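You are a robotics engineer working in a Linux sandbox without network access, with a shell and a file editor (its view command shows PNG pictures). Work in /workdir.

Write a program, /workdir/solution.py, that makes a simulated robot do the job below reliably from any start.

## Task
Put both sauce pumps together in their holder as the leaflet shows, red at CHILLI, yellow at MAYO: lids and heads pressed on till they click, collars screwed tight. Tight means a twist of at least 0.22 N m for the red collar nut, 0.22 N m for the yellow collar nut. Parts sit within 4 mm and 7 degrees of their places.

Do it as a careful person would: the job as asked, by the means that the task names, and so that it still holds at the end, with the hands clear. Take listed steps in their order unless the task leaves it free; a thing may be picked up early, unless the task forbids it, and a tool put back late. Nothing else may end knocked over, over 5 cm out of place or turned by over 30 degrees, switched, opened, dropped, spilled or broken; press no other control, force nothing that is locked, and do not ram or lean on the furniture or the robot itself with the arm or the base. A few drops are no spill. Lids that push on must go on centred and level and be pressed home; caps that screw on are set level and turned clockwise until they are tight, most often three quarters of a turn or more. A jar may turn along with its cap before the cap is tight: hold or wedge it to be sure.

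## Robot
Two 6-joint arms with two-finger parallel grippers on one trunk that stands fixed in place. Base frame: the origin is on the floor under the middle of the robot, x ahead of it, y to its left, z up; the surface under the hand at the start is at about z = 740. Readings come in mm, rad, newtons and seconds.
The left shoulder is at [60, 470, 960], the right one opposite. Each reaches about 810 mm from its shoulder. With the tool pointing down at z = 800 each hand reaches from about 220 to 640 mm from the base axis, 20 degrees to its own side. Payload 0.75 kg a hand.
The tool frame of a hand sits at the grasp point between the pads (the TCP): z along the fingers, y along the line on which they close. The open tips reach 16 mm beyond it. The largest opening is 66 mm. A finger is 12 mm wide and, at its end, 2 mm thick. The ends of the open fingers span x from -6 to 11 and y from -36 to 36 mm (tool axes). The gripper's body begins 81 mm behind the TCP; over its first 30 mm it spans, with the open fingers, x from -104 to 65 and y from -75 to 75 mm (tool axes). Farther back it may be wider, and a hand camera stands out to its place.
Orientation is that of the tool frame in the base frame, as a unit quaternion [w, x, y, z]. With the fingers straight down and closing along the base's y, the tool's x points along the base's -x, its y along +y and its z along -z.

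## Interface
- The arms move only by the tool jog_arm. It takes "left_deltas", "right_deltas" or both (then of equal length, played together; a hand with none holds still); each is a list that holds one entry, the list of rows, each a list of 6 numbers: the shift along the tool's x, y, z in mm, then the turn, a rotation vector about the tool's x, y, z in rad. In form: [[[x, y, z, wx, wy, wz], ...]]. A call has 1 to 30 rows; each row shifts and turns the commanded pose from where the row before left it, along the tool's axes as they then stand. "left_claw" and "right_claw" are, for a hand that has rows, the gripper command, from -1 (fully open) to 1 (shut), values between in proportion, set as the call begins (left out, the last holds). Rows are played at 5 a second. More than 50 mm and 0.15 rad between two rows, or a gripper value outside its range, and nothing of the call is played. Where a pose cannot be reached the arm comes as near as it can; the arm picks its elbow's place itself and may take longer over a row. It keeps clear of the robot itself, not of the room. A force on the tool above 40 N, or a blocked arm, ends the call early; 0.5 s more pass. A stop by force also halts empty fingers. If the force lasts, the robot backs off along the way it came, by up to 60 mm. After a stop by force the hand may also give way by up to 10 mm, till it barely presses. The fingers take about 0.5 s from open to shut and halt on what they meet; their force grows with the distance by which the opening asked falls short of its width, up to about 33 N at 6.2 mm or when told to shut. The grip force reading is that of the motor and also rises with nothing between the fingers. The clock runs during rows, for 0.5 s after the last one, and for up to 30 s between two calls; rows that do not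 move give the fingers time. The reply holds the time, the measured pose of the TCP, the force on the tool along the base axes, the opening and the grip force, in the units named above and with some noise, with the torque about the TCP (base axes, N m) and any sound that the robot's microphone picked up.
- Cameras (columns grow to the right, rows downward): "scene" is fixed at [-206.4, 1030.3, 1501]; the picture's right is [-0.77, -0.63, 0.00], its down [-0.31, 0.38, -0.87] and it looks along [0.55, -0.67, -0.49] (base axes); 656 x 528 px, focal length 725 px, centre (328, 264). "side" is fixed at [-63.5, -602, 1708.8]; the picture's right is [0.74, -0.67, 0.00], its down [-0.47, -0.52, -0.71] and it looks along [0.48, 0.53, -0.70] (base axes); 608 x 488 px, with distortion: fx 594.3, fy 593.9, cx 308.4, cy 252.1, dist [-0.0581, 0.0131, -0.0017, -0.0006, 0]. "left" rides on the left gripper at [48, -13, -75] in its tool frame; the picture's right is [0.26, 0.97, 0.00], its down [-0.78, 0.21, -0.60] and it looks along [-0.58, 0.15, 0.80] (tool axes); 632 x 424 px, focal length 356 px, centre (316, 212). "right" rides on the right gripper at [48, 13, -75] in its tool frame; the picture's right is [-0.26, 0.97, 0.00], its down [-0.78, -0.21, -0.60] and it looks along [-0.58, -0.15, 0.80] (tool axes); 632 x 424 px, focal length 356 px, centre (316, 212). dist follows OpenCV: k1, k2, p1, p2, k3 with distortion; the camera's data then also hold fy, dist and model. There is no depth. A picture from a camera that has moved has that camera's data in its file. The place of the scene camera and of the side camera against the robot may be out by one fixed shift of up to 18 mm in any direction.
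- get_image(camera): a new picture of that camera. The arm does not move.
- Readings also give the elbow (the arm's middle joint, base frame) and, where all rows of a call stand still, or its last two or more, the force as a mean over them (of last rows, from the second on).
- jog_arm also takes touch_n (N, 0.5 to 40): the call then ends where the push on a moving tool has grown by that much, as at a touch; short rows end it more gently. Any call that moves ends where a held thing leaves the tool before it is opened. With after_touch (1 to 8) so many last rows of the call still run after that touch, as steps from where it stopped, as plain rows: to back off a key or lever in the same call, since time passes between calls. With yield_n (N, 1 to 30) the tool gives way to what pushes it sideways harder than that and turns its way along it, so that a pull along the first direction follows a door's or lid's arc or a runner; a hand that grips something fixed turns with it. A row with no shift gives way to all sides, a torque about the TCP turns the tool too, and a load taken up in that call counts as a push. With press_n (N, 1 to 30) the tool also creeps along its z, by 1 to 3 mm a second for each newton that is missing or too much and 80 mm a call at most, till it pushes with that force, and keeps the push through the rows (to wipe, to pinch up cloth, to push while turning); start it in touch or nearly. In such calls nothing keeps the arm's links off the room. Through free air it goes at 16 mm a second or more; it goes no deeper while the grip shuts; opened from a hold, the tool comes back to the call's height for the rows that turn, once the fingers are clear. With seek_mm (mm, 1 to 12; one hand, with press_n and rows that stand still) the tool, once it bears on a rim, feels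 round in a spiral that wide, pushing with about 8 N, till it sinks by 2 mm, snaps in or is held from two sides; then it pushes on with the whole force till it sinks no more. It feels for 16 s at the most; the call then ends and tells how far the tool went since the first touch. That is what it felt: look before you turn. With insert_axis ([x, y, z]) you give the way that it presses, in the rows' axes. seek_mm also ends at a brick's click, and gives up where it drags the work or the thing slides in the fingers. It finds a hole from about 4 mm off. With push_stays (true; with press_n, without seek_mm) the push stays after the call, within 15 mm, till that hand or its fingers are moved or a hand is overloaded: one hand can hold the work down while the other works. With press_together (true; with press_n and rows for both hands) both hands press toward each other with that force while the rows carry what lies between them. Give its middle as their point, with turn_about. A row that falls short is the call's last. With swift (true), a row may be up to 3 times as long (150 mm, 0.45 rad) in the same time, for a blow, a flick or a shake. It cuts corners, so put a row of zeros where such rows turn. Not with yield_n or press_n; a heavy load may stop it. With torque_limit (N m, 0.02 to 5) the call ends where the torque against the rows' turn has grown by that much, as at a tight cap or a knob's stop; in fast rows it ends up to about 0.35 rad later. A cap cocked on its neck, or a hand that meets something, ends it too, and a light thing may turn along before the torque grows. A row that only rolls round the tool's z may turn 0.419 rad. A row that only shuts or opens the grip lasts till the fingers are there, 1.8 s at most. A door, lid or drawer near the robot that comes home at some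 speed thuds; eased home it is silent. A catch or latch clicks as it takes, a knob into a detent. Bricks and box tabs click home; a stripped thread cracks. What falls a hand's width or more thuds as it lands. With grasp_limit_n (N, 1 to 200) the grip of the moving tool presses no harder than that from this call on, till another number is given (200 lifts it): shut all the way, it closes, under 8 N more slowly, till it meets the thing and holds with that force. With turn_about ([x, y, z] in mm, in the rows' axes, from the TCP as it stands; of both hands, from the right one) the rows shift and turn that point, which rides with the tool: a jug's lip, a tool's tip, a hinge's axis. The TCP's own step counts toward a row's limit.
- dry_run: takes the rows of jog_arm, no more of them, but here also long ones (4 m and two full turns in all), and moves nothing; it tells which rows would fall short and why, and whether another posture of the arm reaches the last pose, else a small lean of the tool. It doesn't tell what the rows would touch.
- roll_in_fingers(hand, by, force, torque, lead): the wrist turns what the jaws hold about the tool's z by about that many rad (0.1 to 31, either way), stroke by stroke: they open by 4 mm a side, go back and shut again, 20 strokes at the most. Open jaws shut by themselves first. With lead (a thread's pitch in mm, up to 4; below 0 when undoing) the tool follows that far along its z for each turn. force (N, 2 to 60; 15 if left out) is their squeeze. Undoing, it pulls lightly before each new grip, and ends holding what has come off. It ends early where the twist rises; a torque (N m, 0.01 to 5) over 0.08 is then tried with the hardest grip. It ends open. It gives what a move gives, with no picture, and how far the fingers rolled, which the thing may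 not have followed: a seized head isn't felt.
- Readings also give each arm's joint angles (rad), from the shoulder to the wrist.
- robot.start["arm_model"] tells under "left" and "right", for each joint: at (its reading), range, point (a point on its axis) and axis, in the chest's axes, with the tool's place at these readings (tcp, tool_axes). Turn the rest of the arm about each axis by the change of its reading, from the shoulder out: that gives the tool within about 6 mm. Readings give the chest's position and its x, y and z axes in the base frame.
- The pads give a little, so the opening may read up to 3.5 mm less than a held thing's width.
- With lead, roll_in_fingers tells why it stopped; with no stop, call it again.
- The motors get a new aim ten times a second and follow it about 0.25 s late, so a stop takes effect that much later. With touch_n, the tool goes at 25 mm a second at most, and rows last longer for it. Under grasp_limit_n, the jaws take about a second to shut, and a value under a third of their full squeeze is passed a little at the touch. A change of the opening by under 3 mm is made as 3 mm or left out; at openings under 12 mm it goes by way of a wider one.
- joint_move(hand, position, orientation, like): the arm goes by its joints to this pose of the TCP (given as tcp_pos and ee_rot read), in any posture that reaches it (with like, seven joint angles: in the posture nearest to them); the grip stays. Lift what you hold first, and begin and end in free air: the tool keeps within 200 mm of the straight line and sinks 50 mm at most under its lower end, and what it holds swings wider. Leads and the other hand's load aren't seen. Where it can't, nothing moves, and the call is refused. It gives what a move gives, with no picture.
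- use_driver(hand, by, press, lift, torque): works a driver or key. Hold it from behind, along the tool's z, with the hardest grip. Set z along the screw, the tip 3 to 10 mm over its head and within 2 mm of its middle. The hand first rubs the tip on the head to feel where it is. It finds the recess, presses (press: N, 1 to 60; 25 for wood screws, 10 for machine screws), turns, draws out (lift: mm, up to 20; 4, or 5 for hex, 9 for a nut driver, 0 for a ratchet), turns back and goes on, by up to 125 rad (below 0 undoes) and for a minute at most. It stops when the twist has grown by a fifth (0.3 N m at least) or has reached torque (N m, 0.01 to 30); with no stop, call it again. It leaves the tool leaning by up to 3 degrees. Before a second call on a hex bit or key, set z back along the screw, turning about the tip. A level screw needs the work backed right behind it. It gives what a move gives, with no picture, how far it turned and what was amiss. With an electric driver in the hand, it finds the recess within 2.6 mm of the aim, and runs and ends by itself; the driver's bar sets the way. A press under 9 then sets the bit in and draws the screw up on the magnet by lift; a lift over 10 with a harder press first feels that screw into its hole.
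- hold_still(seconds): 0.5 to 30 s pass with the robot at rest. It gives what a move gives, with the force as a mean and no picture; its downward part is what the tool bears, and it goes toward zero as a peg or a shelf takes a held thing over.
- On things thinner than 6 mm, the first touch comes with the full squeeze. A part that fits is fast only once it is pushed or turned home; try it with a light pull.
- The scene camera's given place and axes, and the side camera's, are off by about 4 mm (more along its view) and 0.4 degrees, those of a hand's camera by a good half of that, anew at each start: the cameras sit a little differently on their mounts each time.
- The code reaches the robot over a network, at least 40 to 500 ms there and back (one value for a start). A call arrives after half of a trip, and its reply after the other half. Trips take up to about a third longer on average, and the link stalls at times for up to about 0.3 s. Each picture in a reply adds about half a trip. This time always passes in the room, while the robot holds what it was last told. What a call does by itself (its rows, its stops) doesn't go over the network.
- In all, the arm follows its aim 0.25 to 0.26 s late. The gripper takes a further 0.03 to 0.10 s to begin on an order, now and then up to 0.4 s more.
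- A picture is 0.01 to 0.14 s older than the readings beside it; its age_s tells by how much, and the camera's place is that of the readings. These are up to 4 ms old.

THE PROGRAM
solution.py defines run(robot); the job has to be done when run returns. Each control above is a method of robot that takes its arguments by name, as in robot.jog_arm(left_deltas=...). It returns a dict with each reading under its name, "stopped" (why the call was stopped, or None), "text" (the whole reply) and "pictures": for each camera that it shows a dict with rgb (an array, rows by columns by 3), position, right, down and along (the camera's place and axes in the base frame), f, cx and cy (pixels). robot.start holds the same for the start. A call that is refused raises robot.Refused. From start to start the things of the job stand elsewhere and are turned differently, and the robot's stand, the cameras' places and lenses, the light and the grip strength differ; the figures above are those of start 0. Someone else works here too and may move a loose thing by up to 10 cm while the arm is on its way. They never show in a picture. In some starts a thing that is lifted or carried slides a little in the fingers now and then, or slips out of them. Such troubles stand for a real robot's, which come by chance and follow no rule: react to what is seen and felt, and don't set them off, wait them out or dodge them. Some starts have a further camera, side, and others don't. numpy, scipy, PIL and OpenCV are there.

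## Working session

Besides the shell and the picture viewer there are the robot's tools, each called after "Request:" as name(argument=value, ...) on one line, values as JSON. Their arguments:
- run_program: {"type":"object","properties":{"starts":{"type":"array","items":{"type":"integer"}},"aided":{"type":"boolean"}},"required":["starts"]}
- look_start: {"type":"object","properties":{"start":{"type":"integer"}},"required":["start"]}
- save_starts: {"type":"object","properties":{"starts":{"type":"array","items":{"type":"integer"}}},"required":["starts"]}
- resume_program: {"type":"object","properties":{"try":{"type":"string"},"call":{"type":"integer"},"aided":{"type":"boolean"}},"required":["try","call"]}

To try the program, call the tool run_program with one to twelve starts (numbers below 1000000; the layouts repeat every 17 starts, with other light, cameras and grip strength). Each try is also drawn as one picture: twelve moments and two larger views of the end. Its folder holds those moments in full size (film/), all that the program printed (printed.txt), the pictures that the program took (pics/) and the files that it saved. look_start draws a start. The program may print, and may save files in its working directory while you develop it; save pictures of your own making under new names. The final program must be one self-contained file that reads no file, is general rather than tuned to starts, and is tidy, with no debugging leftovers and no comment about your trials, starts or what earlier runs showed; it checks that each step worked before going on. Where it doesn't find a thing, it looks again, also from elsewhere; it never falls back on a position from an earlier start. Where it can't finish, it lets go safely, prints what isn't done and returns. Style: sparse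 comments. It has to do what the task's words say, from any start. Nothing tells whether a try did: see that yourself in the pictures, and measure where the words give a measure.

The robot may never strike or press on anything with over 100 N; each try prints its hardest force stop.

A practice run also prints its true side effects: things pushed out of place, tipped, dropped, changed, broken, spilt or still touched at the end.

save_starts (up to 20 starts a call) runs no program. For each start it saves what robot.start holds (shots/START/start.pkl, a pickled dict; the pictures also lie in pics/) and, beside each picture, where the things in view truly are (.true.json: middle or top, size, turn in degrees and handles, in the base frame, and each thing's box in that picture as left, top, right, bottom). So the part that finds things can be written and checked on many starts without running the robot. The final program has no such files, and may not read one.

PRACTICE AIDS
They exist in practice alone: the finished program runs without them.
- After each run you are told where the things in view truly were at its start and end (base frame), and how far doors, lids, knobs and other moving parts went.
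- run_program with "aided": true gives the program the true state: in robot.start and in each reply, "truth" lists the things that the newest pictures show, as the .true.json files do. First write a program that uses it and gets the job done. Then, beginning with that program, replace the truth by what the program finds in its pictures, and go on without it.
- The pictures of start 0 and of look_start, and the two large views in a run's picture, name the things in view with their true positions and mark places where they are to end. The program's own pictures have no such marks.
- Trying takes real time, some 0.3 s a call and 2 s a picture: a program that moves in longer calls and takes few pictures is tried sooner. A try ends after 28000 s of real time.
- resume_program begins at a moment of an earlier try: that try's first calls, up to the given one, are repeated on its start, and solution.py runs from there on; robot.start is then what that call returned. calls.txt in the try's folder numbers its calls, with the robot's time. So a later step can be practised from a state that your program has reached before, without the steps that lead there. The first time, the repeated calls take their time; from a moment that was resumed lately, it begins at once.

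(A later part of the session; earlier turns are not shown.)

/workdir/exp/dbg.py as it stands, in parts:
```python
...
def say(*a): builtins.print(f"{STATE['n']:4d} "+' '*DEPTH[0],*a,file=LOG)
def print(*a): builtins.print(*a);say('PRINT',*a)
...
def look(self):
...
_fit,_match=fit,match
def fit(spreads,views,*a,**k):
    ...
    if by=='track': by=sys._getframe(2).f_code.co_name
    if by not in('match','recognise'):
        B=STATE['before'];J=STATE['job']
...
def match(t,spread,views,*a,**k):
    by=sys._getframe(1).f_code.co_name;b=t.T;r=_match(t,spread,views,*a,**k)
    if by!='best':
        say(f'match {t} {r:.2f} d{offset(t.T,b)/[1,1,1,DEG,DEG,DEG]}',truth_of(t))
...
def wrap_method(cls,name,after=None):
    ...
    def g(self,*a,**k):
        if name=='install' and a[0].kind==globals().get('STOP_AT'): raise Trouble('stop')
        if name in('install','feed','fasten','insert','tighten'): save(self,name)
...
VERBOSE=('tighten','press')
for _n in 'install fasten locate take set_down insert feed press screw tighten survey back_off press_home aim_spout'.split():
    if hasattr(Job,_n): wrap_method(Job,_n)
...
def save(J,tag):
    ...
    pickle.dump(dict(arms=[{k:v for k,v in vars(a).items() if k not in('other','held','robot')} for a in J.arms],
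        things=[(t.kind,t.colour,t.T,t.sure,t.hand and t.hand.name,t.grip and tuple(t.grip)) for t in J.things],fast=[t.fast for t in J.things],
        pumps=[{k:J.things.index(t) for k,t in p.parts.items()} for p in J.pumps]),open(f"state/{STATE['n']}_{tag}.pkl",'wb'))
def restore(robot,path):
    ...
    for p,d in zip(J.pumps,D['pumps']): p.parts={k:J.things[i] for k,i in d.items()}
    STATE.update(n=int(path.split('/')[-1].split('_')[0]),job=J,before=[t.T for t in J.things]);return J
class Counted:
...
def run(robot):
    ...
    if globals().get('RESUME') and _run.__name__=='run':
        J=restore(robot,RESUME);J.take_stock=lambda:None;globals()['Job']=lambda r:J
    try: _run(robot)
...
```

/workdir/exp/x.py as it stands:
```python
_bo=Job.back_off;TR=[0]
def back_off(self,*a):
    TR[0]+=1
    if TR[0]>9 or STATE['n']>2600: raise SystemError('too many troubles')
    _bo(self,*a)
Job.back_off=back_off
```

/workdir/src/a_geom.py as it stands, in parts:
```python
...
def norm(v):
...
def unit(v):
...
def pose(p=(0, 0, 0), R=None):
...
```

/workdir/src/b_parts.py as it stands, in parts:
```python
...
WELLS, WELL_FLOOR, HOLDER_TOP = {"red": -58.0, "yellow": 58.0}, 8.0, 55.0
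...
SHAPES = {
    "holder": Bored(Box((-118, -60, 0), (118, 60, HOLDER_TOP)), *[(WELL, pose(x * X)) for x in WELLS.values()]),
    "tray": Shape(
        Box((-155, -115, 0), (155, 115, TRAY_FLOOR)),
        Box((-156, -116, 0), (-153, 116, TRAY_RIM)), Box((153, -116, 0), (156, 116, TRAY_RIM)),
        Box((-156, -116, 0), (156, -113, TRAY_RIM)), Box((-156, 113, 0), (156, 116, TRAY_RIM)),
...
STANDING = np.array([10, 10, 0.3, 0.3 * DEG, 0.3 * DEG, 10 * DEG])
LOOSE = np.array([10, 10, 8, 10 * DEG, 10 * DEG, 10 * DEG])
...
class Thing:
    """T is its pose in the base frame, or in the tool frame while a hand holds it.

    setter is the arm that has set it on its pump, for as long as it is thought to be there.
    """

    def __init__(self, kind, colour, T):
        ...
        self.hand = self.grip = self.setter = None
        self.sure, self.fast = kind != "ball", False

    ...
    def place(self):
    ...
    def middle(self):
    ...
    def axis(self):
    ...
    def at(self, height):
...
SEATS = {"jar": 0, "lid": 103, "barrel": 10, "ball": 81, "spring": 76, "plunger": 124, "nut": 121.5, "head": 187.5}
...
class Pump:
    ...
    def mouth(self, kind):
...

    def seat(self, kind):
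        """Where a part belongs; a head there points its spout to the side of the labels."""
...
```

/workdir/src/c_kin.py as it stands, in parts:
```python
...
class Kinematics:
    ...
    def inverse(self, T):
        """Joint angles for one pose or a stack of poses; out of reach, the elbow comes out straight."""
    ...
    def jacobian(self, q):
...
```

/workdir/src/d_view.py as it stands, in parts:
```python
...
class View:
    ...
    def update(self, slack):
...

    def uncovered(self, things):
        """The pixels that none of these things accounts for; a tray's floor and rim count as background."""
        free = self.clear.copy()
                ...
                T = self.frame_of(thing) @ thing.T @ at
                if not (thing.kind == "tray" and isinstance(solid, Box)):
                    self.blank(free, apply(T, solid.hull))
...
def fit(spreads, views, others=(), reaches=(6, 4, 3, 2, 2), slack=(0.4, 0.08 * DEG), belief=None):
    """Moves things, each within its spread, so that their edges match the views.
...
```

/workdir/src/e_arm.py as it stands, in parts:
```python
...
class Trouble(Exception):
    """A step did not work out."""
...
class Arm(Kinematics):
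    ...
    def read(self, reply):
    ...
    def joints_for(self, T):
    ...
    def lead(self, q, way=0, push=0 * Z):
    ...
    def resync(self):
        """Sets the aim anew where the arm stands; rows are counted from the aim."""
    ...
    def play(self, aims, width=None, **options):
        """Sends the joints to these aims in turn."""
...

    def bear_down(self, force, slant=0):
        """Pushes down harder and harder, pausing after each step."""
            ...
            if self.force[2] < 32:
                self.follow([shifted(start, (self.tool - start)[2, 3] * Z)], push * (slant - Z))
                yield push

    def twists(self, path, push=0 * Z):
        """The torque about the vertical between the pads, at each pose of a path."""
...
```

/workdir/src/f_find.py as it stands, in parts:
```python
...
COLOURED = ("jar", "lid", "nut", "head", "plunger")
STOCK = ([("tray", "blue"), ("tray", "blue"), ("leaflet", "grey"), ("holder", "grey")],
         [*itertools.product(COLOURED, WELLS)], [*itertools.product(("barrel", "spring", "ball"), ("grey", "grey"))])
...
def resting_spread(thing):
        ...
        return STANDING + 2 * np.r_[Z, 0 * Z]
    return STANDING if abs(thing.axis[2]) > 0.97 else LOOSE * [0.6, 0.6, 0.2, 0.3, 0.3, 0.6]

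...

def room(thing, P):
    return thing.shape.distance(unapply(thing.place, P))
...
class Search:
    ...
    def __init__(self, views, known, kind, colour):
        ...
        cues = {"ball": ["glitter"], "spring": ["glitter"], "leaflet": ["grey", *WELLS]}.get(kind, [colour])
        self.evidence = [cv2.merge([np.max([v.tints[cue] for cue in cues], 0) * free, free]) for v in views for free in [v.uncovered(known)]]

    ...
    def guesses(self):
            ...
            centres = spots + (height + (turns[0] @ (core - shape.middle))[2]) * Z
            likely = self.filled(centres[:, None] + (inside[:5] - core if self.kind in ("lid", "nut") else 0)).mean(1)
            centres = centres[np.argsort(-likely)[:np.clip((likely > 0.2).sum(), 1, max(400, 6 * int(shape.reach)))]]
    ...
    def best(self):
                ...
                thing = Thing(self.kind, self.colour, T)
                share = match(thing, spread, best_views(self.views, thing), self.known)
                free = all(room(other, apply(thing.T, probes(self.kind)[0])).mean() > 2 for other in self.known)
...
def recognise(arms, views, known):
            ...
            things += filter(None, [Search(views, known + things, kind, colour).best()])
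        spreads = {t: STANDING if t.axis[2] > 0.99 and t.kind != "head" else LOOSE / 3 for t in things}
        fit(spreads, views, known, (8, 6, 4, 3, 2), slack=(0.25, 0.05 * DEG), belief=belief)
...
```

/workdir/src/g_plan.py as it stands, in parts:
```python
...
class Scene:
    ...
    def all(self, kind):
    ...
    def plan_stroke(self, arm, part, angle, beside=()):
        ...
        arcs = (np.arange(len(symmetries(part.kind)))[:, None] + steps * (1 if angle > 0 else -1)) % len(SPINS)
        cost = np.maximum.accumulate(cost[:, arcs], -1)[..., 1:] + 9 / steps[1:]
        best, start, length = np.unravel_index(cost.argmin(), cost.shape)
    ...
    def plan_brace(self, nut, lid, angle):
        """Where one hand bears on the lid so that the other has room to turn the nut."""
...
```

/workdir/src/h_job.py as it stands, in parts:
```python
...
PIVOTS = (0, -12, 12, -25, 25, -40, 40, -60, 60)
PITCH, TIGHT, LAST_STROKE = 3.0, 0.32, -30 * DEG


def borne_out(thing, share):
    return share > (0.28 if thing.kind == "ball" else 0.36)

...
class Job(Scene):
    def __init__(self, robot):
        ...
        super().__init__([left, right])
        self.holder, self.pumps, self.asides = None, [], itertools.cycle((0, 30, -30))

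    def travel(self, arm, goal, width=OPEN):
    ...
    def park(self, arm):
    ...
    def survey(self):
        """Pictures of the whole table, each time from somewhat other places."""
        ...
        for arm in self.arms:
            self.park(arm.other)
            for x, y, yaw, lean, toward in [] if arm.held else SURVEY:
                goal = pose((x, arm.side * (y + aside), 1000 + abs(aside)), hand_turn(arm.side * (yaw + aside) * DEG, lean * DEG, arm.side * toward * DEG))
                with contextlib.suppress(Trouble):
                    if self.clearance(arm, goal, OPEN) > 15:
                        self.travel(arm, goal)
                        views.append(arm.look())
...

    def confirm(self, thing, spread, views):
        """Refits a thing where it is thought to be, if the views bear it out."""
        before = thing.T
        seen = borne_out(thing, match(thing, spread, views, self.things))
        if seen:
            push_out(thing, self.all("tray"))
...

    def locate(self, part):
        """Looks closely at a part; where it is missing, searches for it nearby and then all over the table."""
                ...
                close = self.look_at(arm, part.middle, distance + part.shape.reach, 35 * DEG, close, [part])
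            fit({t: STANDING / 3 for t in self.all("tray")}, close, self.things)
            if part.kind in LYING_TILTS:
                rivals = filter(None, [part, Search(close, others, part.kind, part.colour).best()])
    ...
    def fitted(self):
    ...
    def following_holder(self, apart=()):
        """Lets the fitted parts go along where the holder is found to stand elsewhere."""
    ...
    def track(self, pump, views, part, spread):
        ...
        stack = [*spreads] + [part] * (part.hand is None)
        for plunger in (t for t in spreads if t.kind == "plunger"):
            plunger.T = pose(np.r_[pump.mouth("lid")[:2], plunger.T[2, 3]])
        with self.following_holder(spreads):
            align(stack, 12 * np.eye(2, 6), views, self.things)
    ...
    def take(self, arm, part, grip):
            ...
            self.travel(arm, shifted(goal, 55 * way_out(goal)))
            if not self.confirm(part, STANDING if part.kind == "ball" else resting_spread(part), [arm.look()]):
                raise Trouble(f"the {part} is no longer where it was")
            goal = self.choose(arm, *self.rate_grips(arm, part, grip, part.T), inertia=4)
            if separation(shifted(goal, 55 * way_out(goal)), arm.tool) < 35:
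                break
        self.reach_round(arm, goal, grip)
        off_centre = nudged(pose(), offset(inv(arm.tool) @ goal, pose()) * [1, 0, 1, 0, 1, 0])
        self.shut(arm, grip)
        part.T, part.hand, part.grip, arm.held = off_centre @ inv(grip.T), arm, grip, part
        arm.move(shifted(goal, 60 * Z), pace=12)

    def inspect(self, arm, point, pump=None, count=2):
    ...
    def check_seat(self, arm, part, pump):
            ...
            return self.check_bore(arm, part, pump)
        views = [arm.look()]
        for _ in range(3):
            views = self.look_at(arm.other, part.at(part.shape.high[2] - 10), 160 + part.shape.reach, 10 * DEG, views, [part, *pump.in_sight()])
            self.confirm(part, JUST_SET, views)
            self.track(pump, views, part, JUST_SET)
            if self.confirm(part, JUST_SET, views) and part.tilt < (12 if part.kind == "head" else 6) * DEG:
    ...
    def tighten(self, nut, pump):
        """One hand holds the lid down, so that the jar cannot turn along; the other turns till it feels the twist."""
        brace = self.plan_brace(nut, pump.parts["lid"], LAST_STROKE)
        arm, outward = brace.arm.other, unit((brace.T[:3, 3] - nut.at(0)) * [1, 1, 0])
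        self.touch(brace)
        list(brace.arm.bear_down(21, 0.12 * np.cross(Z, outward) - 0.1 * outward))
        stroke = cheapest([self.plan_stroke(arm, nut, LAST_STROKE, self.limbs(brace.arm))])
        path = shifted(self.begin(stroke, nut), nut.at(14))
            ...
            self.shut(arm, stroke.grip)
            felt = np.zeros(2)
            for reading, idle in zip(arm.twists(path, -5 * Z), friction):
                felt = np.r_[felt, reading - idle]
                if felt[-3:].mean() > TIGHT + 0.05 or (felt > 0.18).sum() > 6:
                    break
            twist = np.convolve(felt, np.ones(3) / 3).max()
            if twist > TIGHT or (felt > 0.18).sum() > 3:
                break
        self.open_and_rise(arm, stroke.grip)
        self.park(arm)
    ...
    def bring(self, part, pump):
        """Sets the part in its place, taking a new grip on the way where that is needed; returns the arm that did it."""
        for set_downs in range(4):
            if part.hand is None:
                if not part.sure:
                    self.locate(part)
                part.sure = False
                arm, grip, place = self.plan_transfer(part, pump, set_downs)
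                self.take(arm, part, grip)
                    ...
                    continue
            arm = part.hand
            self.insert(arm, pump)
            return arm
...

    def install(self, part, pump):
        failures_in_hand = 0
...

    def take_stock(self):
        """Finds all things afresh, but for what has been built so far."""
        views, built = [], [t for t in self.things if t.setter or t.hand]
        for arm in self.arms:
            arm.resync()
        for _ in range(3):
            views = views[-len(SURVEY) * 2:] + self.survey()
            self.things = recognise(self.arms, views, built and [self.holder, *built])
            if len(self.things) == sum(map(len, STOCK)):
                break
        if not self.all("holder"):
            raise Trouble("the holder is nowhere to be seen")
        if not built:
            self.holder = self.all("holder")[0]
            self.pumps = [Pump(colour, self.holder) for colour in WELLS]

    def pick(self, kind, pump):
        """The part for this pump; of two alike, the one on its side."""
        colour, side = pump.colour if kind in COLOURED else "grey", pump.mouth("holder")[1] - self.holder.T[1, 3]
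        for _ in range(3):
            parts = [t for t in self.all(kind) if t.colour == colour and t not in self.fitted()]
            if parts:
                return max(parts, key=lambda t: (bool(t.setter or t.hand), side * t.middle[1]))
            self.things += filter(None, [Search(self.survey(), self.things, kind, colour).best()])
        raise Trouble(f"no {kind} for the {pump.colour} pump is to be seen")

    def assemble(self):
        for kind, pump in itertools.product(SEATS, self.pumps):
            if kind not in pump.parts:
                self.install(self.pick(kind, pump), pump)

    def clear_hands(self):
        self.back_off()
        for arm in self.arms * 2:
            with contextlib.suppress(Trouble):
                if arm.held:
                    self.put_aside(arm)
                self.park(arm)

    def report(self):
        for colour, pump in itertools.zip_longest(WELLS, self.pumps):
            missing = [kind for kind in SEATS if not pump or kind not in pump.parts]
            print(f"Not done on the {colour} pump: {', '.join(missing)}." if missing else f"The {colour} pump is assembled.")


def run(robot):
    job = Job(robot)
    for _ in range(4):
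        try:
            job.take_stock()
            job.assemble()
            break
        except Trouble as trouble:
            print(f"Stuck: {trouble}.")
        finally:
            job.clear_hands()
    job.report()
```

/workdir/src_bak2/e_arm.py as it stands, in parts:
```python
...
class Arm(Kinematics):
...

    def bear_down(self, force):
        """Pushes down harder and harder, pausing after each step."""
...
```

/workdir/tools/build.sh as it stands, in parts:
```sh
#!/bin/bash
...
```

```bash
cd /workdir && cat tools/dev.py; cat tools/moves.py; cat tools/det2.py; cat tools/mock.py; cat /tmp/l.py
```

```text
import sys,glob,pickle,time
sys.path.insert(0,'tools')
for _f in sorted(glob.glob('src/[a-z]_*.py')): exec(compile(open(_f).read(),_f,'exec'))
from mont import mont
from lay import things as lay_things
np.set_printoptions(suppress=True,linewidth=170,precision=2)
def truth_things(ts):
    out=[]
    for t in ts:
        k=t['name'].split()[-1];c=t['name'].split()[0];c=c if c in('red','yellow') else 'grey'
        if t['tilt']>10 and k!='ball': continue
        R=rot(t['yaw']*DEG*Z);p=np.array(t['centre'])-R@SHAPES[k].middle
        p[2]=t['foot_top_z'][0] if k!='ball' else p[2]
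        out.append(Thing(k,c,pose(p,R)))
    return out
def draw(v,things,s=1,mask=True):
    o=cv2.resize(v.rgb[...,::-1],None,fx=s,fy=s,interpolation=cv2.INTER_CUBIC)
    if mask: cv2.drawContours(o,[c*s for c in cv2.findContours(v.clear,cv2.RETR_LIST,cv2.CHAIN_APPROX_SIMPLE)[0]],-1,(255,0,255))
    for t in things:
        for u in v.outline(t,things)[1]: cv2.circle(o,tuple(np.rint(((u+.5)*s-.5)*16).astype(int)),10 if s<3 else 16,(0,255,0),-1,cv2.LINE_AA,4)
    return o
def crop(v,t,things,n=400):
    u=v.project(apply(v.frame_of(t)@t.T,t.shape.hull));c=(u.min(0)+u.max(0))/2;s=n/((u.max(0)-u.min(0)).max()*1.05+10)
    M=np.array([[-s,0,n/2+s*c[0]],[0,-s,n/2+s*c[1]]]);o=cv2.warpAffine(v.rgb[...,::-1].copy(),M,(n,n),flags=cv2.INTER_CUBIC)
    for x in v.outline(t,things,5)[1]: cv2.circle(o,tuple(np.rint((M[:,:2]@x+M[:,2])*16).astype(int)),14,(0,255,0),-1,cv2.LINE_AA,4)
    return o
def crop2(v,ts,things,n=500,pad=40):
    t=ts[0];u=v.project(apply(v.frame_of(t)@t.T,t.shape.hull));u=np.clip(u,0,[632,424]);c=(u.min(0)+u.max(0))/2;s=n/((u.max(0)-u.min(0)).max()*1.1+pad)
    M=np.array([[-s,0,n/2+s*c[0]],[0,-s,n/2+s*c[1]]]);o=cv2.warpAffine((255*(v.rgb[...,::-1]/255)**.7).astype(np.uint8),M,(n,n),flags=cv2.INTER_CUBIC)
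    for t,col in zip(ts,[(0,255,0)]+[(255,255,0)]*9):
        for x in v.outline(t,things,5)[1]: cv2.circle(o,tuple(np.rint((M[:,:2]@x+M[:,2])*16).astype(int)),13,col,-1,cv2.LINE_AA,4)
    return o
def mkarms():
    A={'left':Kinematics((60,470,960)),'right':Kinematics((60,-470,960))}
    for n,a in A.items(): a.cast=np.zeros(2);a.name=n;a.held=None;a.width=66;a.claim=[];a.side=np.sign(a.shoulder[1]);a.other=A['left' if n=='right' else 'right']
    return A
def canon(side,j):
    s=-1 if side=='left' else 1
    return np.array([s*j[0],j[1],j[3],s*j[4],j[5],s*j[6]])
def shots(run,cal=2):
    A=mkarms();(A['left'].errors,A['right'].errors),_=pickle.load(open(f'runs/cal{cal}.pkl','rb'))
    out=[]
    for s in pickle.load(open(f'runs/{run}/shots.pkl','rb')):
        v=View(s['im'],A[s['h']],s['q'],s['w']);v.truth=s['truth'];v.tag=s['tag'];out.append(v)
    return out
def tt(v,kind,near):
    T=[t for t in truth_things(v.truth) if t.kind not in('tray','leaflet')]
    return min((t for t in T if t.kind==kind),key=lambda t:norm(t.middle-near)),T
def survey_views(s,errors=None):
    A=mkarms();arms=list(A.values())
    if errors is not None: arms[0].errors,arms[1].errors=errors
    S=pickle.load(open(glob.glob(f'runs/*_start{s}/shots.pkl')[0],'rb'))[:20]
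    return arms,[mkview(A,x) for x in S]
def mkview(A,x):
    a=A[x['h']];a.q,a.width,a.other.q,a.other.width=x['q'],x['w'],x['q2'],x.get('w2',66);return View(x['im'],a)
SC=np.r_[[DEG]*8,1,1,1,[DEG]*3]
def scene(s):
    e,c,T=pickle.load(open(f'runs/scene{s}.pkl','rb'))
    st=pickle.load(open('shots/2/start.pkl','rb'))
    class Rb: start=st
    L,R=Arm(Rb,'left'),Arm(Rb,'right');L.other,R.other=R,L;L.errors,R.errors=e;L.cast,R.cast=c
    S=Scene([L,R]);S.things=[Thing(*t) for t in T]
    for t in S.all('ball'): t.T=t.T@pose(7*Z)
    for a in S.arms: a.q=a.joints_for(S.home(a))
    return S
def load(path):
    D=pickle.load(open(path,'rb'));A=mkarms();d=path.split('dbg/')[0];V=[]
    for a,e,c in zip(A.values(),D['errors'],D['cast']): a.errors,a.cast=e,c
    for a,e in zip(A.values(),D.get('drift',())): a.drift=e
    K=[]
    for k,c,T,h in D['things']:
        t=Thing(k,c,T);K.append(t)
        if h: t.hand=A[h];A[h].held=t
    for p in D['views']:
        v=View.__new__(View);v.__dict__.update(p);v.arm=A[p['h']];v.arm.q=v.q;v.clear=cv2.imdecode(p['clear'],0)
        if 'other_q' not in p:
            o=v.arm.other;q0=q=o.inverse(p['other_tool'])
            for _ in range(4): q=q0-o.joint_errors(q)
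            v.other_q=q
        v.arm.other.q=v.other_q;v.update(np.zeros(6))
        v.rgb=cv2.imread(picfile(d,p['n']))[...,::-1].copy();V.append(v)
    return V,K,[K[i] for i in D['ts']],D
def picfile(d,n):
    calls=[int(l.split()[0]) for l in open(d+'calls.txt') if 'get_image' in l]
    files=sorted((f for f in glob.glob(d+'pics/*.png') if '/000_' not in f),key=lambda f:int(f.split('/')[-1].split('_')[0]))
    return dict(zip(calls[::-1],files[::-1]))[n]
def run_views(run,lo=0,hi=90):
    import json
    d=f'runs/{run}/';A=mkarms();st=pickle.load(open(d+'calls.pkl','rb'));V=[]
    first={h:next(c for c in st if c['h']==h) for h in A}
    for n in [int(l.split()[0]) for l in open(d+'calls.txt') if 'get_image' in l]:
        if lo<=n<=hi:
            for h,a in A.items():
                c=([first[h]]+[c for c in st if c['h']==h and c['n']<=n])[-1];a.q,a.width=c['q'],c['w']
            f=picfile(d,n);p=json.load(open(f[:-3]+'json'));p['rgb']=cv2.imread(f)[...,::-1].copy();V.append(View(p,A[f.split('_')[-1][:-4]]));V[-1].n=n
    return list(A.values()),V
def scene_at(path):
    D=pickle.load(open(path,'rb'));st=pickle.load(open('shots/2/start.pkl','rb'))
    class Rb: start=st
    S=Job(Rb);A={a.name:a for a in S.arms}
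    for a,e,c in zip(S.arms,D['errors'],D['cast']): a.errors,a.cast=e,c;a.q=a.joints_for(S.home(a))
    S.things=[Thing(*t[:3]) for t in D['things']];S.holder=S.all('holder')[0];S.pumps=[Pump(c,S.holder) for c in WELLS]
    for p in S.pumps:
        for k in SEATS:
            for t in S.all(k):
                if norm((t.T[:3,3]-p.mouth('holder'))[:2])<10: p.parts[k]=t
    return S,S.things[D['ts'][0]]
# moves.py glob : when did things that were not being installed change place
import sys,glob,pickle,re,numpy as np
for d in sorted(glob.glob(f'runs/{sys.argv[1]}*')):
    inst=[(int(m[1]),m[2]) for l in open(d+'/log.txt') for m in [re.match(r'\s*(\d+)\s+shut (\w)',l)] if m]
    ins=[(int(m[1]),m[2]) for l in open(d+'/log.txt') for m in [re.match(r'\s*(\d+)\s+install (.*) \[',l)] if m]
    last={};out=[]
    for f in sorted(glob.glob(d+'/dbg/*.pkl')):
        n=int(f.split('/')[-1][:4])
        for t in pickle.load(open(f,'rb'))['truth'] or []:
            c=np.array(t['centre']);k=t['name'],c[1]>0 and t['name'].split()[0] not in('red','yellow','twin')
            if k in last and c[2]<815 and last[k][1][2]<815 and 8<np.linalg.norm(c-last[k][1])<115:
                out.append(f"{t['name']} {np.linalg.norm(c-last[k][1]):.0f}mm {last[k][0]}-{n} (at {[x for m,x in ins if m<=n][-1]}{', gripped' if any(last[k][0]<=m<=n for m,_ in inst) else ''})")
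            last[k]=n,c
    print(d[5:],'; '.join(out))
import sys; sys.path.insert(0,'tools')
from dev import *
for s in sys.argv[1:]:
    arms,V=run_views(s,0,86) if 'start' in s else survey_views(int(s));n=int(s.split('start')[-1])%17
    TR=[Thing(*t) for t in pickle.load(open(f'runs/scene{102+n}.pkl','rb'))[2]]
    K=recognise(arms,V,[])
    near=lambda t:min([x for x in TR if x.kind==t.kind and x.colour==t.colour],key=lambda x:norm(x.middle-t.middle))
    g=np.median([near(t).middle-t.middle for t in K],0);err=lambda t:norm(near(t).middle-t.middle-g)
    rec=[(t.kind,err(t),t.marks,[(err(f[1]),f[1].marks) for f in t.note if f[1]]) for t in K]
    H=[t for t in K if t.kind=='holder'];yaw=H and wrap(bearing(H[0].T[:3,0])-bearing(near(H[0]).T[:3,0]))/DEG
    print(s,len(K),np.round(yaw),' '.join(f"{k}{'!!'*int(e>13)}:{e:.0f}mm {m[0]:.2f}x{m[1]:.2f}" for k,e,m,_ in rec if e>13 or m[0]*m[1]<.2),flush=True)
    pickle.dump(rec,open(f'/tmp/rec_{s}.pkl','wb'))
# control-flow smoke test of solution.py: ideal joints, stubbed vision.  mock.py SCENE [trouble probability] [seed]
import sys,os,pickle,random
os.makedirs('/tmp/mock',exist_ok=True);os.chdir('/tmp/mock')
src=open('/workdir/solution.py').read();main,mark,rest=src.partition('# ======== debugging only')
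exec(compile(main,'/workdir/solution.py','exec'))
st=pickle.load(open('/workdir/shots/2/start.pkl','rb'));e,c,TT=pickle.load(open(f'/workdir/runs/scene{sys.argv[1]}.pkl','rb'))
PT=float(sys.argv[2]) if len(sys.argv)>2 else 0;random.seed(int(sys.argv[3]) if len(sys.argv)>3 else 0)
ARMS={};JOB=[];N=[0,0]
_ai=Arm.__init__
def ai(s,*a): _ai(s,*a);ARMS[s.name]=s;s.gw=0;s.push=0*Z
Arm.__init__=ai
_fo=Arm.follow
def fo(s,path,push=0*Z,**k): s.push=push;_fo(s,path,push,**k)
Arm.follow=fo
_ji=Job.__init__
def ji(s,r): _ji(s,r);JOB.append(s)
Job.__init__=ji
_sh=Job.shut
def sh(s,arm,grip): arm.gw=grip.width;_sh(s,arm,grip)
Job.shut=sh
def recognise(arms,views,known):
    if known: return JOB[0].things
    for a,x,y in zip(arms,e,c): a.errors,a.cast=x,y
    return [Thing(k,col,T@pose(7*Z*(k=='ball'))) for k,col,T in TT]
def keep(f,things_of,result):
    def g(*a,**k):
        ts=things_of(a);T=[t.T for t in ts]
        if random.random()<.03: f(*a,**k)
        for t,x in zip(ts,T): t.T=x
        return result(ts)
    return g
align=keep(align,lambda a:a[0],lambda ts:None);fit=keep(fit,lambda a:list(a[0]),lambda ts:dict.fromkeys(ts,(.1 if random.random()<3*PT else .7,100)));match=keep(match,lambda a:[a[0]],lambda ts:.1 if random.random()<5*PT else .7)
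for n in ('gleams',):
    if n in globals(): globals()[n]=keep(globals()[n],lambda a:[],lambda ts:random.random()>20*PT)
class Robot:
    start=st
    class Refused(Exception): pass
    def reply(s,name,k):
        a=ARMS[name];N[0]+=1;aim=a.inverse(a.aim);mid=aim-a.lead(aim,0,a.push);pl=a.lead(aim,1)-a.lead(aim);q=np.clip(a.q,mid-pl,mid+pl);w=a.width
        if name+'_claw' in k:
            w=(1-k[name+'_claw'])*33
            if w==0: w=a.gw
            a.gw=0
        bad=random.random()<PT and 'hand' not in k
        if a.held and random.random()<PT: w=0
        return {'time':N[0],'stopped':'force' if bad else None,'text':'heard: a click' if -a.push[2]>14 and random.random()<.3 else 'time',name+'_joint angles':np.insert(q*a.signs,2,0),name+'_tcp_pos':a.forward(q)[:3,3],
            name+'_gripper_width':w,name+'_force':[0,0,0],name+'_torque':[0,0,.5*(45<w<52)]}
    def jog_arm(s,**k): return s.reply('left' if 'left_deltas' in k else 'right',k)
    def joint_move(s,**k): return s.reply(k['hand'],k)
    def dry_run(s,**k): N[0]+=1;return {'text':'every row is in reach'}
    def get_image(s,camera):
        N[1]+=1;a=ARMS[camera];T=a.forward(a.q)@a.mount
        return {'pictures':{camera:dict(st['pictures'][camera],position=T[:3,3],right=T[:3,0],down=T[:3,1],along=T[:3,2])}}
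exec(compile('\n'*main.count('\n')+mark+rest,'/workdir/solution.py','exec'))
if 'TR' in globals(): TR[0]=-999
run(Robot());print('calls',N)
exec(open('tools/dev.py').read())
arms,V=run_views(sys.argv[1],0,87)
calibrate(arms,V)
for a in arms: balance_colours(a,V)
K=[]
for _ in 1,2: K.append(Search(V,K,'tray','blue').best())
S=Search(V,K,'leaflet','grey')
for sc,T,sp in itertools.islice(S.guesses(),10):
    t=Thing('leaflet','grey',T);sh=match(t,sp,best_views(V,t),K);print(round(sc,2),T[:3,3],round(bearing(T[:3,0])/DEG),round(sh,2),t.T[:3,3])
sp=table_spots(4);cv2.imwrite('view/a.png',cv2.resize((255*S.filled(sp+3*Z))[::-1,::-1].astype(np.uint8),None,fx=3,fy=3))
print([T[:3,3] for k,c,T in pickle.load(open(f'runs/scene{102+int(sys.argv[1].split("start")[1])%17}.pkl','rb'))[2] if k=='leaflet'])
```

```bash
cd /workdir && cat > tools/around.py <<'E'
# shares of all loose things in the single views of take()
import sys; sys.path.insert(0,'tools')
from dev import *
rec=[];t0=time.time();N=0
for d in sorted(sum((glob.glob(f'runs/{g}*') for g in sys.argv[1:]),[])):
    for f in sorted(glob.glob(d+'/dbg/*_confirm_*.pkl')):
        D=pickle.load(open(f,'rb'))
        if len(D['views'])!=1: continue
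        V,K,ts,D=load(f);H=[t for t in K if t.kind=='holder'][0]
        loose=[t for t in K if t.hand is None and (t is H or norm((t.middle-H.middle)[:2])>80)]
        if ts[0] not in loose: continue
        found=fit({t:STANDING/3 for t in loose if t is not ts[0]},V,K,(6,3,2));N+=1
        for t,(s,n) in found.items():
            c=[x for x in D['truth'] if x['name'].endswith(t.kind) and (t.colour not in WELLS or x['name'].startswith(t.colour))]
            e=min([norm((np.array(x['centre'])-t.middle)[:2]) for x in c],default=-1)
            if n>=15: rec.append((f[5:-4],t.kind,s,n,e))
print(N,(time.time()-t0)/N)
pickle.dump(rec,open('/tmp/around.pkl','wb'))
for k in SHAPES:
    r=[x for x in rec if x[1]==k]
    if r: print(k,len(r),np.quantile([x[2] for x in r],[0,.02,.1,.5]))
for x in sorted(rec,key=lambda x:(x[2]*x[3]+8)/(x[3]+8))[:22]: print(x[0].replace('/dbg/',' '),x[1],f'{x[2]:.2f}/{x[3]:.0f} err {x[4]:.0f}')
E
python3 tools/around.py 044 045
```

```text
232 0.13172432060899406
holder 66 [0.22 0.35 0.56 0.81]
tray 192 [0.   0.07 0.3  0.63]
leaflet 90 [0.36 0.37 0.45 0.66]
jar 1 [0.81 0.81 0.81 0.81]
lid 21 [0.17 0.25 0.39 0.78]
barrel 11 [0.1  0.1  0.13 0.74]
ball 3 [0.37 0.37 0.39 0.46]
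spring 29 [0.   0.01 0.34 0.58]
plunger 40 [0.1  0.21 0.41 0.73]
nut 31 [0.06 0.1  0.37 0.84]
head 41 [0.22 0.23 0.33 0.68]
045_start209 1364_confirm_plunger tray 0.07/208 err -1
045_start209 1126_confirm_spring nut 0.06/94 err 78
045_start209 1320_confirm_plunger tray 0.12/251 err -1
045_start209 0475_confirm_lid spring 0.01/49 err 92
045_start209 0475_confirm_lid tray 0.09/105 err -1
045_start209 1107_confirm_spring plunger 0.10/133 err 115
045_start209 0519_confirm_lid barrel 0.13/171 err 94
045_start209 1107_confirm_spring tray 0.13/167 err -1
045_start209 0519_confirm_lid tray 0.12/106 err -1
045_start209 0322_confirm_jar barrel 0.10/70 err 15
045_start209 0322_confirm_jar tray 0.15/135 err -1
045_start209 0519_confirm_lid spring 0.00/31 err 92
045_start209 0996_confirm_ball tray 0.02/32 err -1
045_start209 1126_confirm_spring tray 0.16/91 err -1
045_start205 1671_confirm_nut tray 0.20/181 err -1
045_start209 0322_confirm_jar lid 0.17/100 err 7
045_start209 1410_confirm_plunger tray 0.06/36 err -1
045_start209 0615_confirm_barrel tray 0.14/49 err -1
045_start205 1671_confirm_nut head 0.24/154 err -1
045_start205 0685_confirm_spring plunger 0.23/120 err 5
045_start209 1388_confirm_plunger tray 0.08/27 err -1
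045_start209 0634_confirm_barrel tray 0.02/19 err -1
```

```bash
cd /workdir && cp -r src src_bak4 && cat > /tmp/e.py <<'E'
import sys; sys.path.insert(0,'tools')
from sub import sub
H,F,A,G,V,B=['src/%s.py'%n for n in ('h_job','f_find','e_arm','g_plan','d_view','b_parts')]
sub(A,'''    def bear_down(self, force, slant=0):''','''    def bear_down(self, force):''')
sub(A,'''push * (slant - Z))
                yield push
''','''-push * Z)
                yield push

    def lean(self, T, push):
        """Brings the force on what the hand rests on, at this pose, to the given one."""
        q = self.joints_for(T)
        self.way, self.trim = np.sign((push @ self.jacobian(q)[:3]).round(-1)), np.zeros(6)
        self.play(np.linspace(self.inverse(self.aim), q + self.lead(q, self.way, push), 7)[1:])
''')
sub(G,'9 / steps[1:]','9 / (steps[1:] - 0.7)')
sub(H,'''        """One hand holds the lid down, so that the jar cannot turn along; the other turns till it feels the twist."""
        brace = self.plan_brace(nut, pump.parts["lid"], LAST_STROKE)
        arm, outward = brace.arm.other, unit((brace.T[:3, 3] - nut.at(0)) * [1, 1, 0])
        self.touch(brace)
        list(brace.arm.bear_down(21, 0.12 * np.cross(Z, outward) - 0.1 * outward))
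''','''        """One hand bears on the lid and pushes against the turn; the other turns the nut till it feels the twist."""
        brace = self.plan_brace(nut, pump.parts["lid"], LAST_STROKE)
        arm, against = brace.arm.other, unit(np.cross(Z, brace.T[:3, 3] - nut.at(0)))
        self.touch(brace)
        brace.arm.lean(brace.arm.tool, -10 * Z)
        rest = brace.arm.tool
''')
sub(H,'''            felt = np.zeros(2)
            for reading, idle in zip(arm.twists(path, -5 * Z), friction):
                felt = np.r_[felt, reading - idle]
                if felt[-3:].mean() > TIGHT + 0.05 or (felt > 0.18).sum() > 6:
                    break
            twist = np.convolve(felt, np.ones(3) / 3).max()
            if twist > TIGHT or (felt > 0.18).sum() > 3:
                break
''','''            brace.arm.lean(rest, 7.5 * against - 17 * Z)
            felt = [0, 0]
            for reading, idle in zip(arm.twists(path, -5 * Z), friction):
                felt.append(reading - idle)
                if np.mean(felt[-3:]) > TIGHT + 0.05:
                    break
            brace.arm.lean(rest, -10 * Z)
            twist = np.convolve(felt, np.ones(3) / 3).max()
            if twist > TIGHT:
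                break
''')
sub(H,'3.0, 0.32, -30','3.0, 0.34, -30')
sub(H,'''def borne_out(thing, share):
    return share > (0.28 if thing.kind == "ball" else 0.36)''','''def borne_out(thing, share, lenient=False):
    return share > (0.27 if lenient or thing.kind == "ball" else 0.36)''')
sub(H,'''        self.holder, self.pumps, self.asides = None, [], itertools.cycle((0, 30, -30))
''','''        self.holder = Thing("holder", "grey", pose())
        self.pumps = [Pump(colour, self.holder) for colour in WELLS]
        self.stale, self.failures, self.asides = True, 0, itertools.cycle((0, 30, -30))
''')
sub(H,'''            self.park(arm.other)
            for x, y, yaw''','''            with contextlib.suppress(Trouble):
                self.park(arm.other)
            for x, y, yaw''')
sub(H,'''    def confirm(self, thing, spread, views):''','''    def confirm(self, thing, spread, views, lenient=False):''')
sub(H,'''match(thing, spread, views, self.things))
        if seen:''','''match_resting(thing, spread, views, self.things), lenient)
        if seen:''')
sub(H,'''    def locate(self, part):''','''    def check_surroundings(self, part, views):
        """Refits the other loose things in view, and notices when one has left its place."""
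        loose = [t for t in self.things if not (t.setter or t.hand or t in (part, self.holder))]
        for thing, (share, points) in fit({t: STANDING / 3 for t in loose}, views, self.things).items():
            if (share * points + 8) / (points + 8) < 0.2 and self.failures < 3:
                self.stale = True
                raise Trouble(f"the {thing} has been moved")

    def locate(self, part):''')
sub(H,'''            fit({t: STANDING / 3 for t in self.all("tray")}, close, self.things)
''','''            self.check_surroundings(part, close)
''')
sub(H,'''        for plunger in (t for t in spreads if t.kind == "plunger"):
            plunger.T = pose(np.r_[pump.mouth("lid")[:2], plunger.T[2, 3]])
''','''        pump.straighten()
''')
sub(B,'''    def seat(self, kind):''','''    def straighten(self):
        """Takes the fitted parts to stand upright on the axis of the lid."""
        for kind, part in self.parts.items():
            part.T = pose(np.r_[self.parts.get("lid", part).middle[:2], self.seat(kind)[2, 3]])

    def seat(self, kind):''')
sub(H,'''            if not self.confirm(part, STANDING if part.kind == "ball" else resting_spread(part), [arm.look()]):
                raise Trouble(f"the {part} is no longer where it was")
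''','''            views = [arm.look()]
            if not self.confirm(part, STANDING if part.kind == "ball" else resting_spread(part), views, lenient=True):
                raise Trouble(f"the {part} is no longer where it was")
            self.check_surroundings(part, views)
''')
sub(H,'''        self.reach_round(arm, goal, grip)
        off_centre''','''        try:
            self.reach_round(arm, goal, grip)
        except Trouble:
            self.stale = True
            raise
        off_centre''')
s=open(H).read();a=s.index('    def install(self');b=s.index('    def clear_hands')
s=s[:a]+'''    def take_stock(self):
        """Finds all things afresh, but for what has been built so far."""
        views, built = [], [t for t in self.things if t.setter]
        for arm in self.arms:
            arm.resync()
        for _ in range(2):
            views += self.survey()
            self.things = recognise(self.arms, views, built and [self.holder, *built])
            if len(self.things) == sum(map(len, STOCK)):
                break
        if not self.all("holder"):
            raise Trouble("the holder is nowhere to be seen")
        self.holder.T = self.all("holder")[0].T
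        self.things, self.stale = [self.holder if t.kind == "holder" else t for t in self.things], False

    def pick(self, kind, pump):
        """The part for this pump; of two alike, the one on its side."""
        colour, side = pump.colour if kind in COLOURED else "grey", pump.mouth("holder")[1] - self.holder.T[1, 3]
        parts = [t for t in self.all(kind) if t.colour == colour and t not in self.fitted()]
        if not parts:
            self.stale = True
            raise Trouble(f"no {kind} for the {pump.colour} pump is to be seen")
        return max(parts, key=lambda t: (bool(t.setter or t.hand), side * t.middle[1]))

    def fit_part(self, part, pump):
        try:
            part.setter = part.setter or self.bring(part, pump)
        except Lost:
            part.setter = self.guess_landing(part, pump)
            raise
        if not self.fasten(part.setter, part, pump):
            part.setter = None
            raise Trouble(f"the {part} does not sit in its place")
        pump.parts[part.kind] = part

    def install(self, kind, pump):
        for self.failures in range(12):
            try:
                if self.stale and not any(arm.held for arm in self.arms):
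                    self.take_stock()
                if not self.holder.sure:
                    with self.following_holder():
                        self.locate(self.holder)
                return self.fit_part(self.pick(kind, pump), pump)
            except Trouble as trouble:
                print(f"{trouble}; trying again")
                self.stale |= self.failures % 4 == 3
                self.back_off()
        raise Trouble(f"the {kind} of the {pump.colour} pump could not be fitted")

'''+s[b:]
a=s.index('    def report(self')
s=s[:a]+'''    def report(self):
        for pump in self.pumps:
            missing = ", ".join(kind for kind in SEATS if kind not in pump.parts)
            print(f"Not done on the {pump.colour} pump: {missing}." if missing else f"The {pump.colour} pump is assembled.")


def run(robot):
    job = Job(robot)
    try:
        for kind, pump in itertools.product(SEATS, job.pumps):
            job.install(kind, pump)
    except Trouble as trouble:
        print(f"Giving up: {trouble}.")
    finally:
        job.clear_hands()
    job.report()
'''
open(H,'w').write(s)
sub(H,'''        for set_downs in range(4):
            if part.hand is None:''','''        if part.hand and part.tries in (2, 4) and part.kind != "ball":
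            part.tries += 1
            self.put_aside(part.hand)
        for set_downs in range(4):
            if part.hand is None:''')
sub(H,'''                part.sure = False
                arm, grip''','''                part.sure, part.tries = False, 0
                arm, grip''')
sub(H,'''            arm = part.hand
            self.insert''','''            arm, part.tries = part.hand, part.tries + 1
            self.insert''')
sub(B,'''    setter is the arm that has set it on its pump, for as long as it is thought to be there.
''','''    setter is the arm that has set it on its pump, for as long as it is thought to be there;
    tries counts how often it has been offered to the pump in the present grip.
''')
sub(B,'''self.sure, self.fast = kind != "ball", False''','''self.sure, self.fast, self.tries = kind != "ball", False, 0''')
sub(F,'''def room(thing, P):''','''def match_resting(thing, spread, views, others):
    """The same, but a standing part that fits poorly may also stand askew on something."""
    share, level = match(thing, spread, views, others), thing.T
    if spread is STANDING and thing.kind in COLOURED and 0.15 < share < 0.5:
        askew = match(thing, LOOSE, views, others) - 0.15
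        share, thing.T = (askew, thing.T) if askew > share else (share, level)
    return share


def room(thing, P):''')
sub(F,'share = match(thing, spread, best_views','share = match_resting(thing, spread, best_views')
sub(F,'abs(thing.axis[2]) > 0.97','abs(thing.axis[2]) > 0.998')
sub(F,'t.axis[2] > 0.99 and','t.axis[2] > 0.998 and')
sub(F,'[v.uncovered(known)]','[v.uncovered(known, kind in SEATS)]')
sub(F,'''self.kind in ("lid", "nut") else''','''self.kind in ("leaflet", "lid", "nut") else''')
sub(V,'''    def uncovered(self, things):
        """The pixels that none of these things accounts for; a tray's floor and rim count as background."""''','''    def uncovered(self, things, on_trays):
        """The pixels that none of these things accounts for, with or without those of the trays' floors and rims."""''')
sub(V,'if not (thing.kind == "tray" and','if not (on_trays and thing.kind == "tray" and')
D='exp/dbg.py'
sub(D,"name=='install' and a[0].kind==globals()","name=='install' and a[0]==globals()")
sub(D,"'install fasten locate","'install fit_part take_stock fasten locate")
sub(D,"by=sys._getframe(1).f_code.co_name;b=t.T;r=_match(t,spread,views,*a,**k)","by=sys._getframe(1).f_code.co_name;b=t.T;r=_match(t,spread,views,*a,**k)\n    if by=='match_resting': by=sys._getframe(2).f_code.co_name")
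sub(D,"    if by not in('match','recognise'):","    if by=='check_surroundings': say('around',*[f'{t.kind} {s:.2f}/{n:.0f}' for t,(s,n) in r.items() if n>15 and s<.35])\n    elif by not in('match','recognise'):")
sub(D,"fast=[t.fast for t in J.things],","fast=[t.fast for t in J.things],setter=[t.setter and t.setter.name for t in J.things],")
sub(D,"    STATE.update(n=int(path","    for t,h in zip(J.things,D.get('setter') or [t in J.fitted() and 'left' for t in J.things]): t.setter=A.get(h)\n    J.stale=False\n    STATE.update(n=int(path")
sub(D,"J.take_stock=lambda:None;","")
E
python3 /tmp/e.py && grep -n "uncovered" src/*.py tools/*.py | cut -c1-140; tools/build.sh exp/dbg.py exp/x.py && time python3 tools/mock.py 114 2>&1 | tail -5
```

```text
src/d_view.py:116:    def uncovered(self, things, on_trays):
src/f_find.py:117:        self.evidence = [cv2.merge([np.max([v.tints[cue] for cue in cues], 0) * free, free]) for v in views for free in [v
The red pump is assembled.
The yellow pump is assembled.
calls [1070, 162]
real	0m27.578s
user	0m26.946s
sys	0m0.614s
```

```bash
cd /workdir && (python3 tools/mock.py 105 0.008 1 2>&1 | tail -12 | cut -c1-150 & python3 tools/mock.py 109 0.015 2 2>&1 | tail -8 | cut -c1-150; wait); (python3 tools/det2.py 045_start209 045_start211 044_start209 102 103 104 105 106 107 108 & python3 tools/det2.py 109 110 111 112 113 114 115 116 117 118; wait) 2>&1 | cut -c1-160
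```

```text
the holder is no longer where it was; trying again
force; trying again
force; trying again
force; trying again
force; trying again
force; trying again
the tray has been moved; trying again
force; trying again
force; trying again
The red pump is assembled.
The yellow pump is assembled.
calls [1931, 322]
force; trying again
the left hand has no room there; trying again
the left hand has no room there; trying again
the red head slipped out of the fingers; trying again
force; trying again
force; trying again
CRASH SystemError('too many troubles')
calls [2194, 408]
109 20 -0.0 spring:1mm 0.43x0.44
045_start209 20 0.0 leaflet:0mm 0.29x0.54
110 20 -0.0 
045_start211 20 -0.0 spring:0mm 0.44x0.44
111 20 0.0 
044_start209 20 0.0 ball!!:15mm 0.52x0.46
112 20 -0.0 
102 20 -0.0 
113 20 0.0 
103 20 0.0 
114 20 -0.0 spring:0mm 0.39x0.49
104 20 0.0 ball!!:128mm 0.61x0.41
115 20 0.0 leaflet:1mm 0.44x0.45
105 20 0.0 
116 20 -0.0 
106 20 0.0 
117 20 0.0 
107 20 0.0 spring:1mm 0.45x0.42
118 20 -0.0 spring:3mm 0.49x0.39
108 20 0.0 
```

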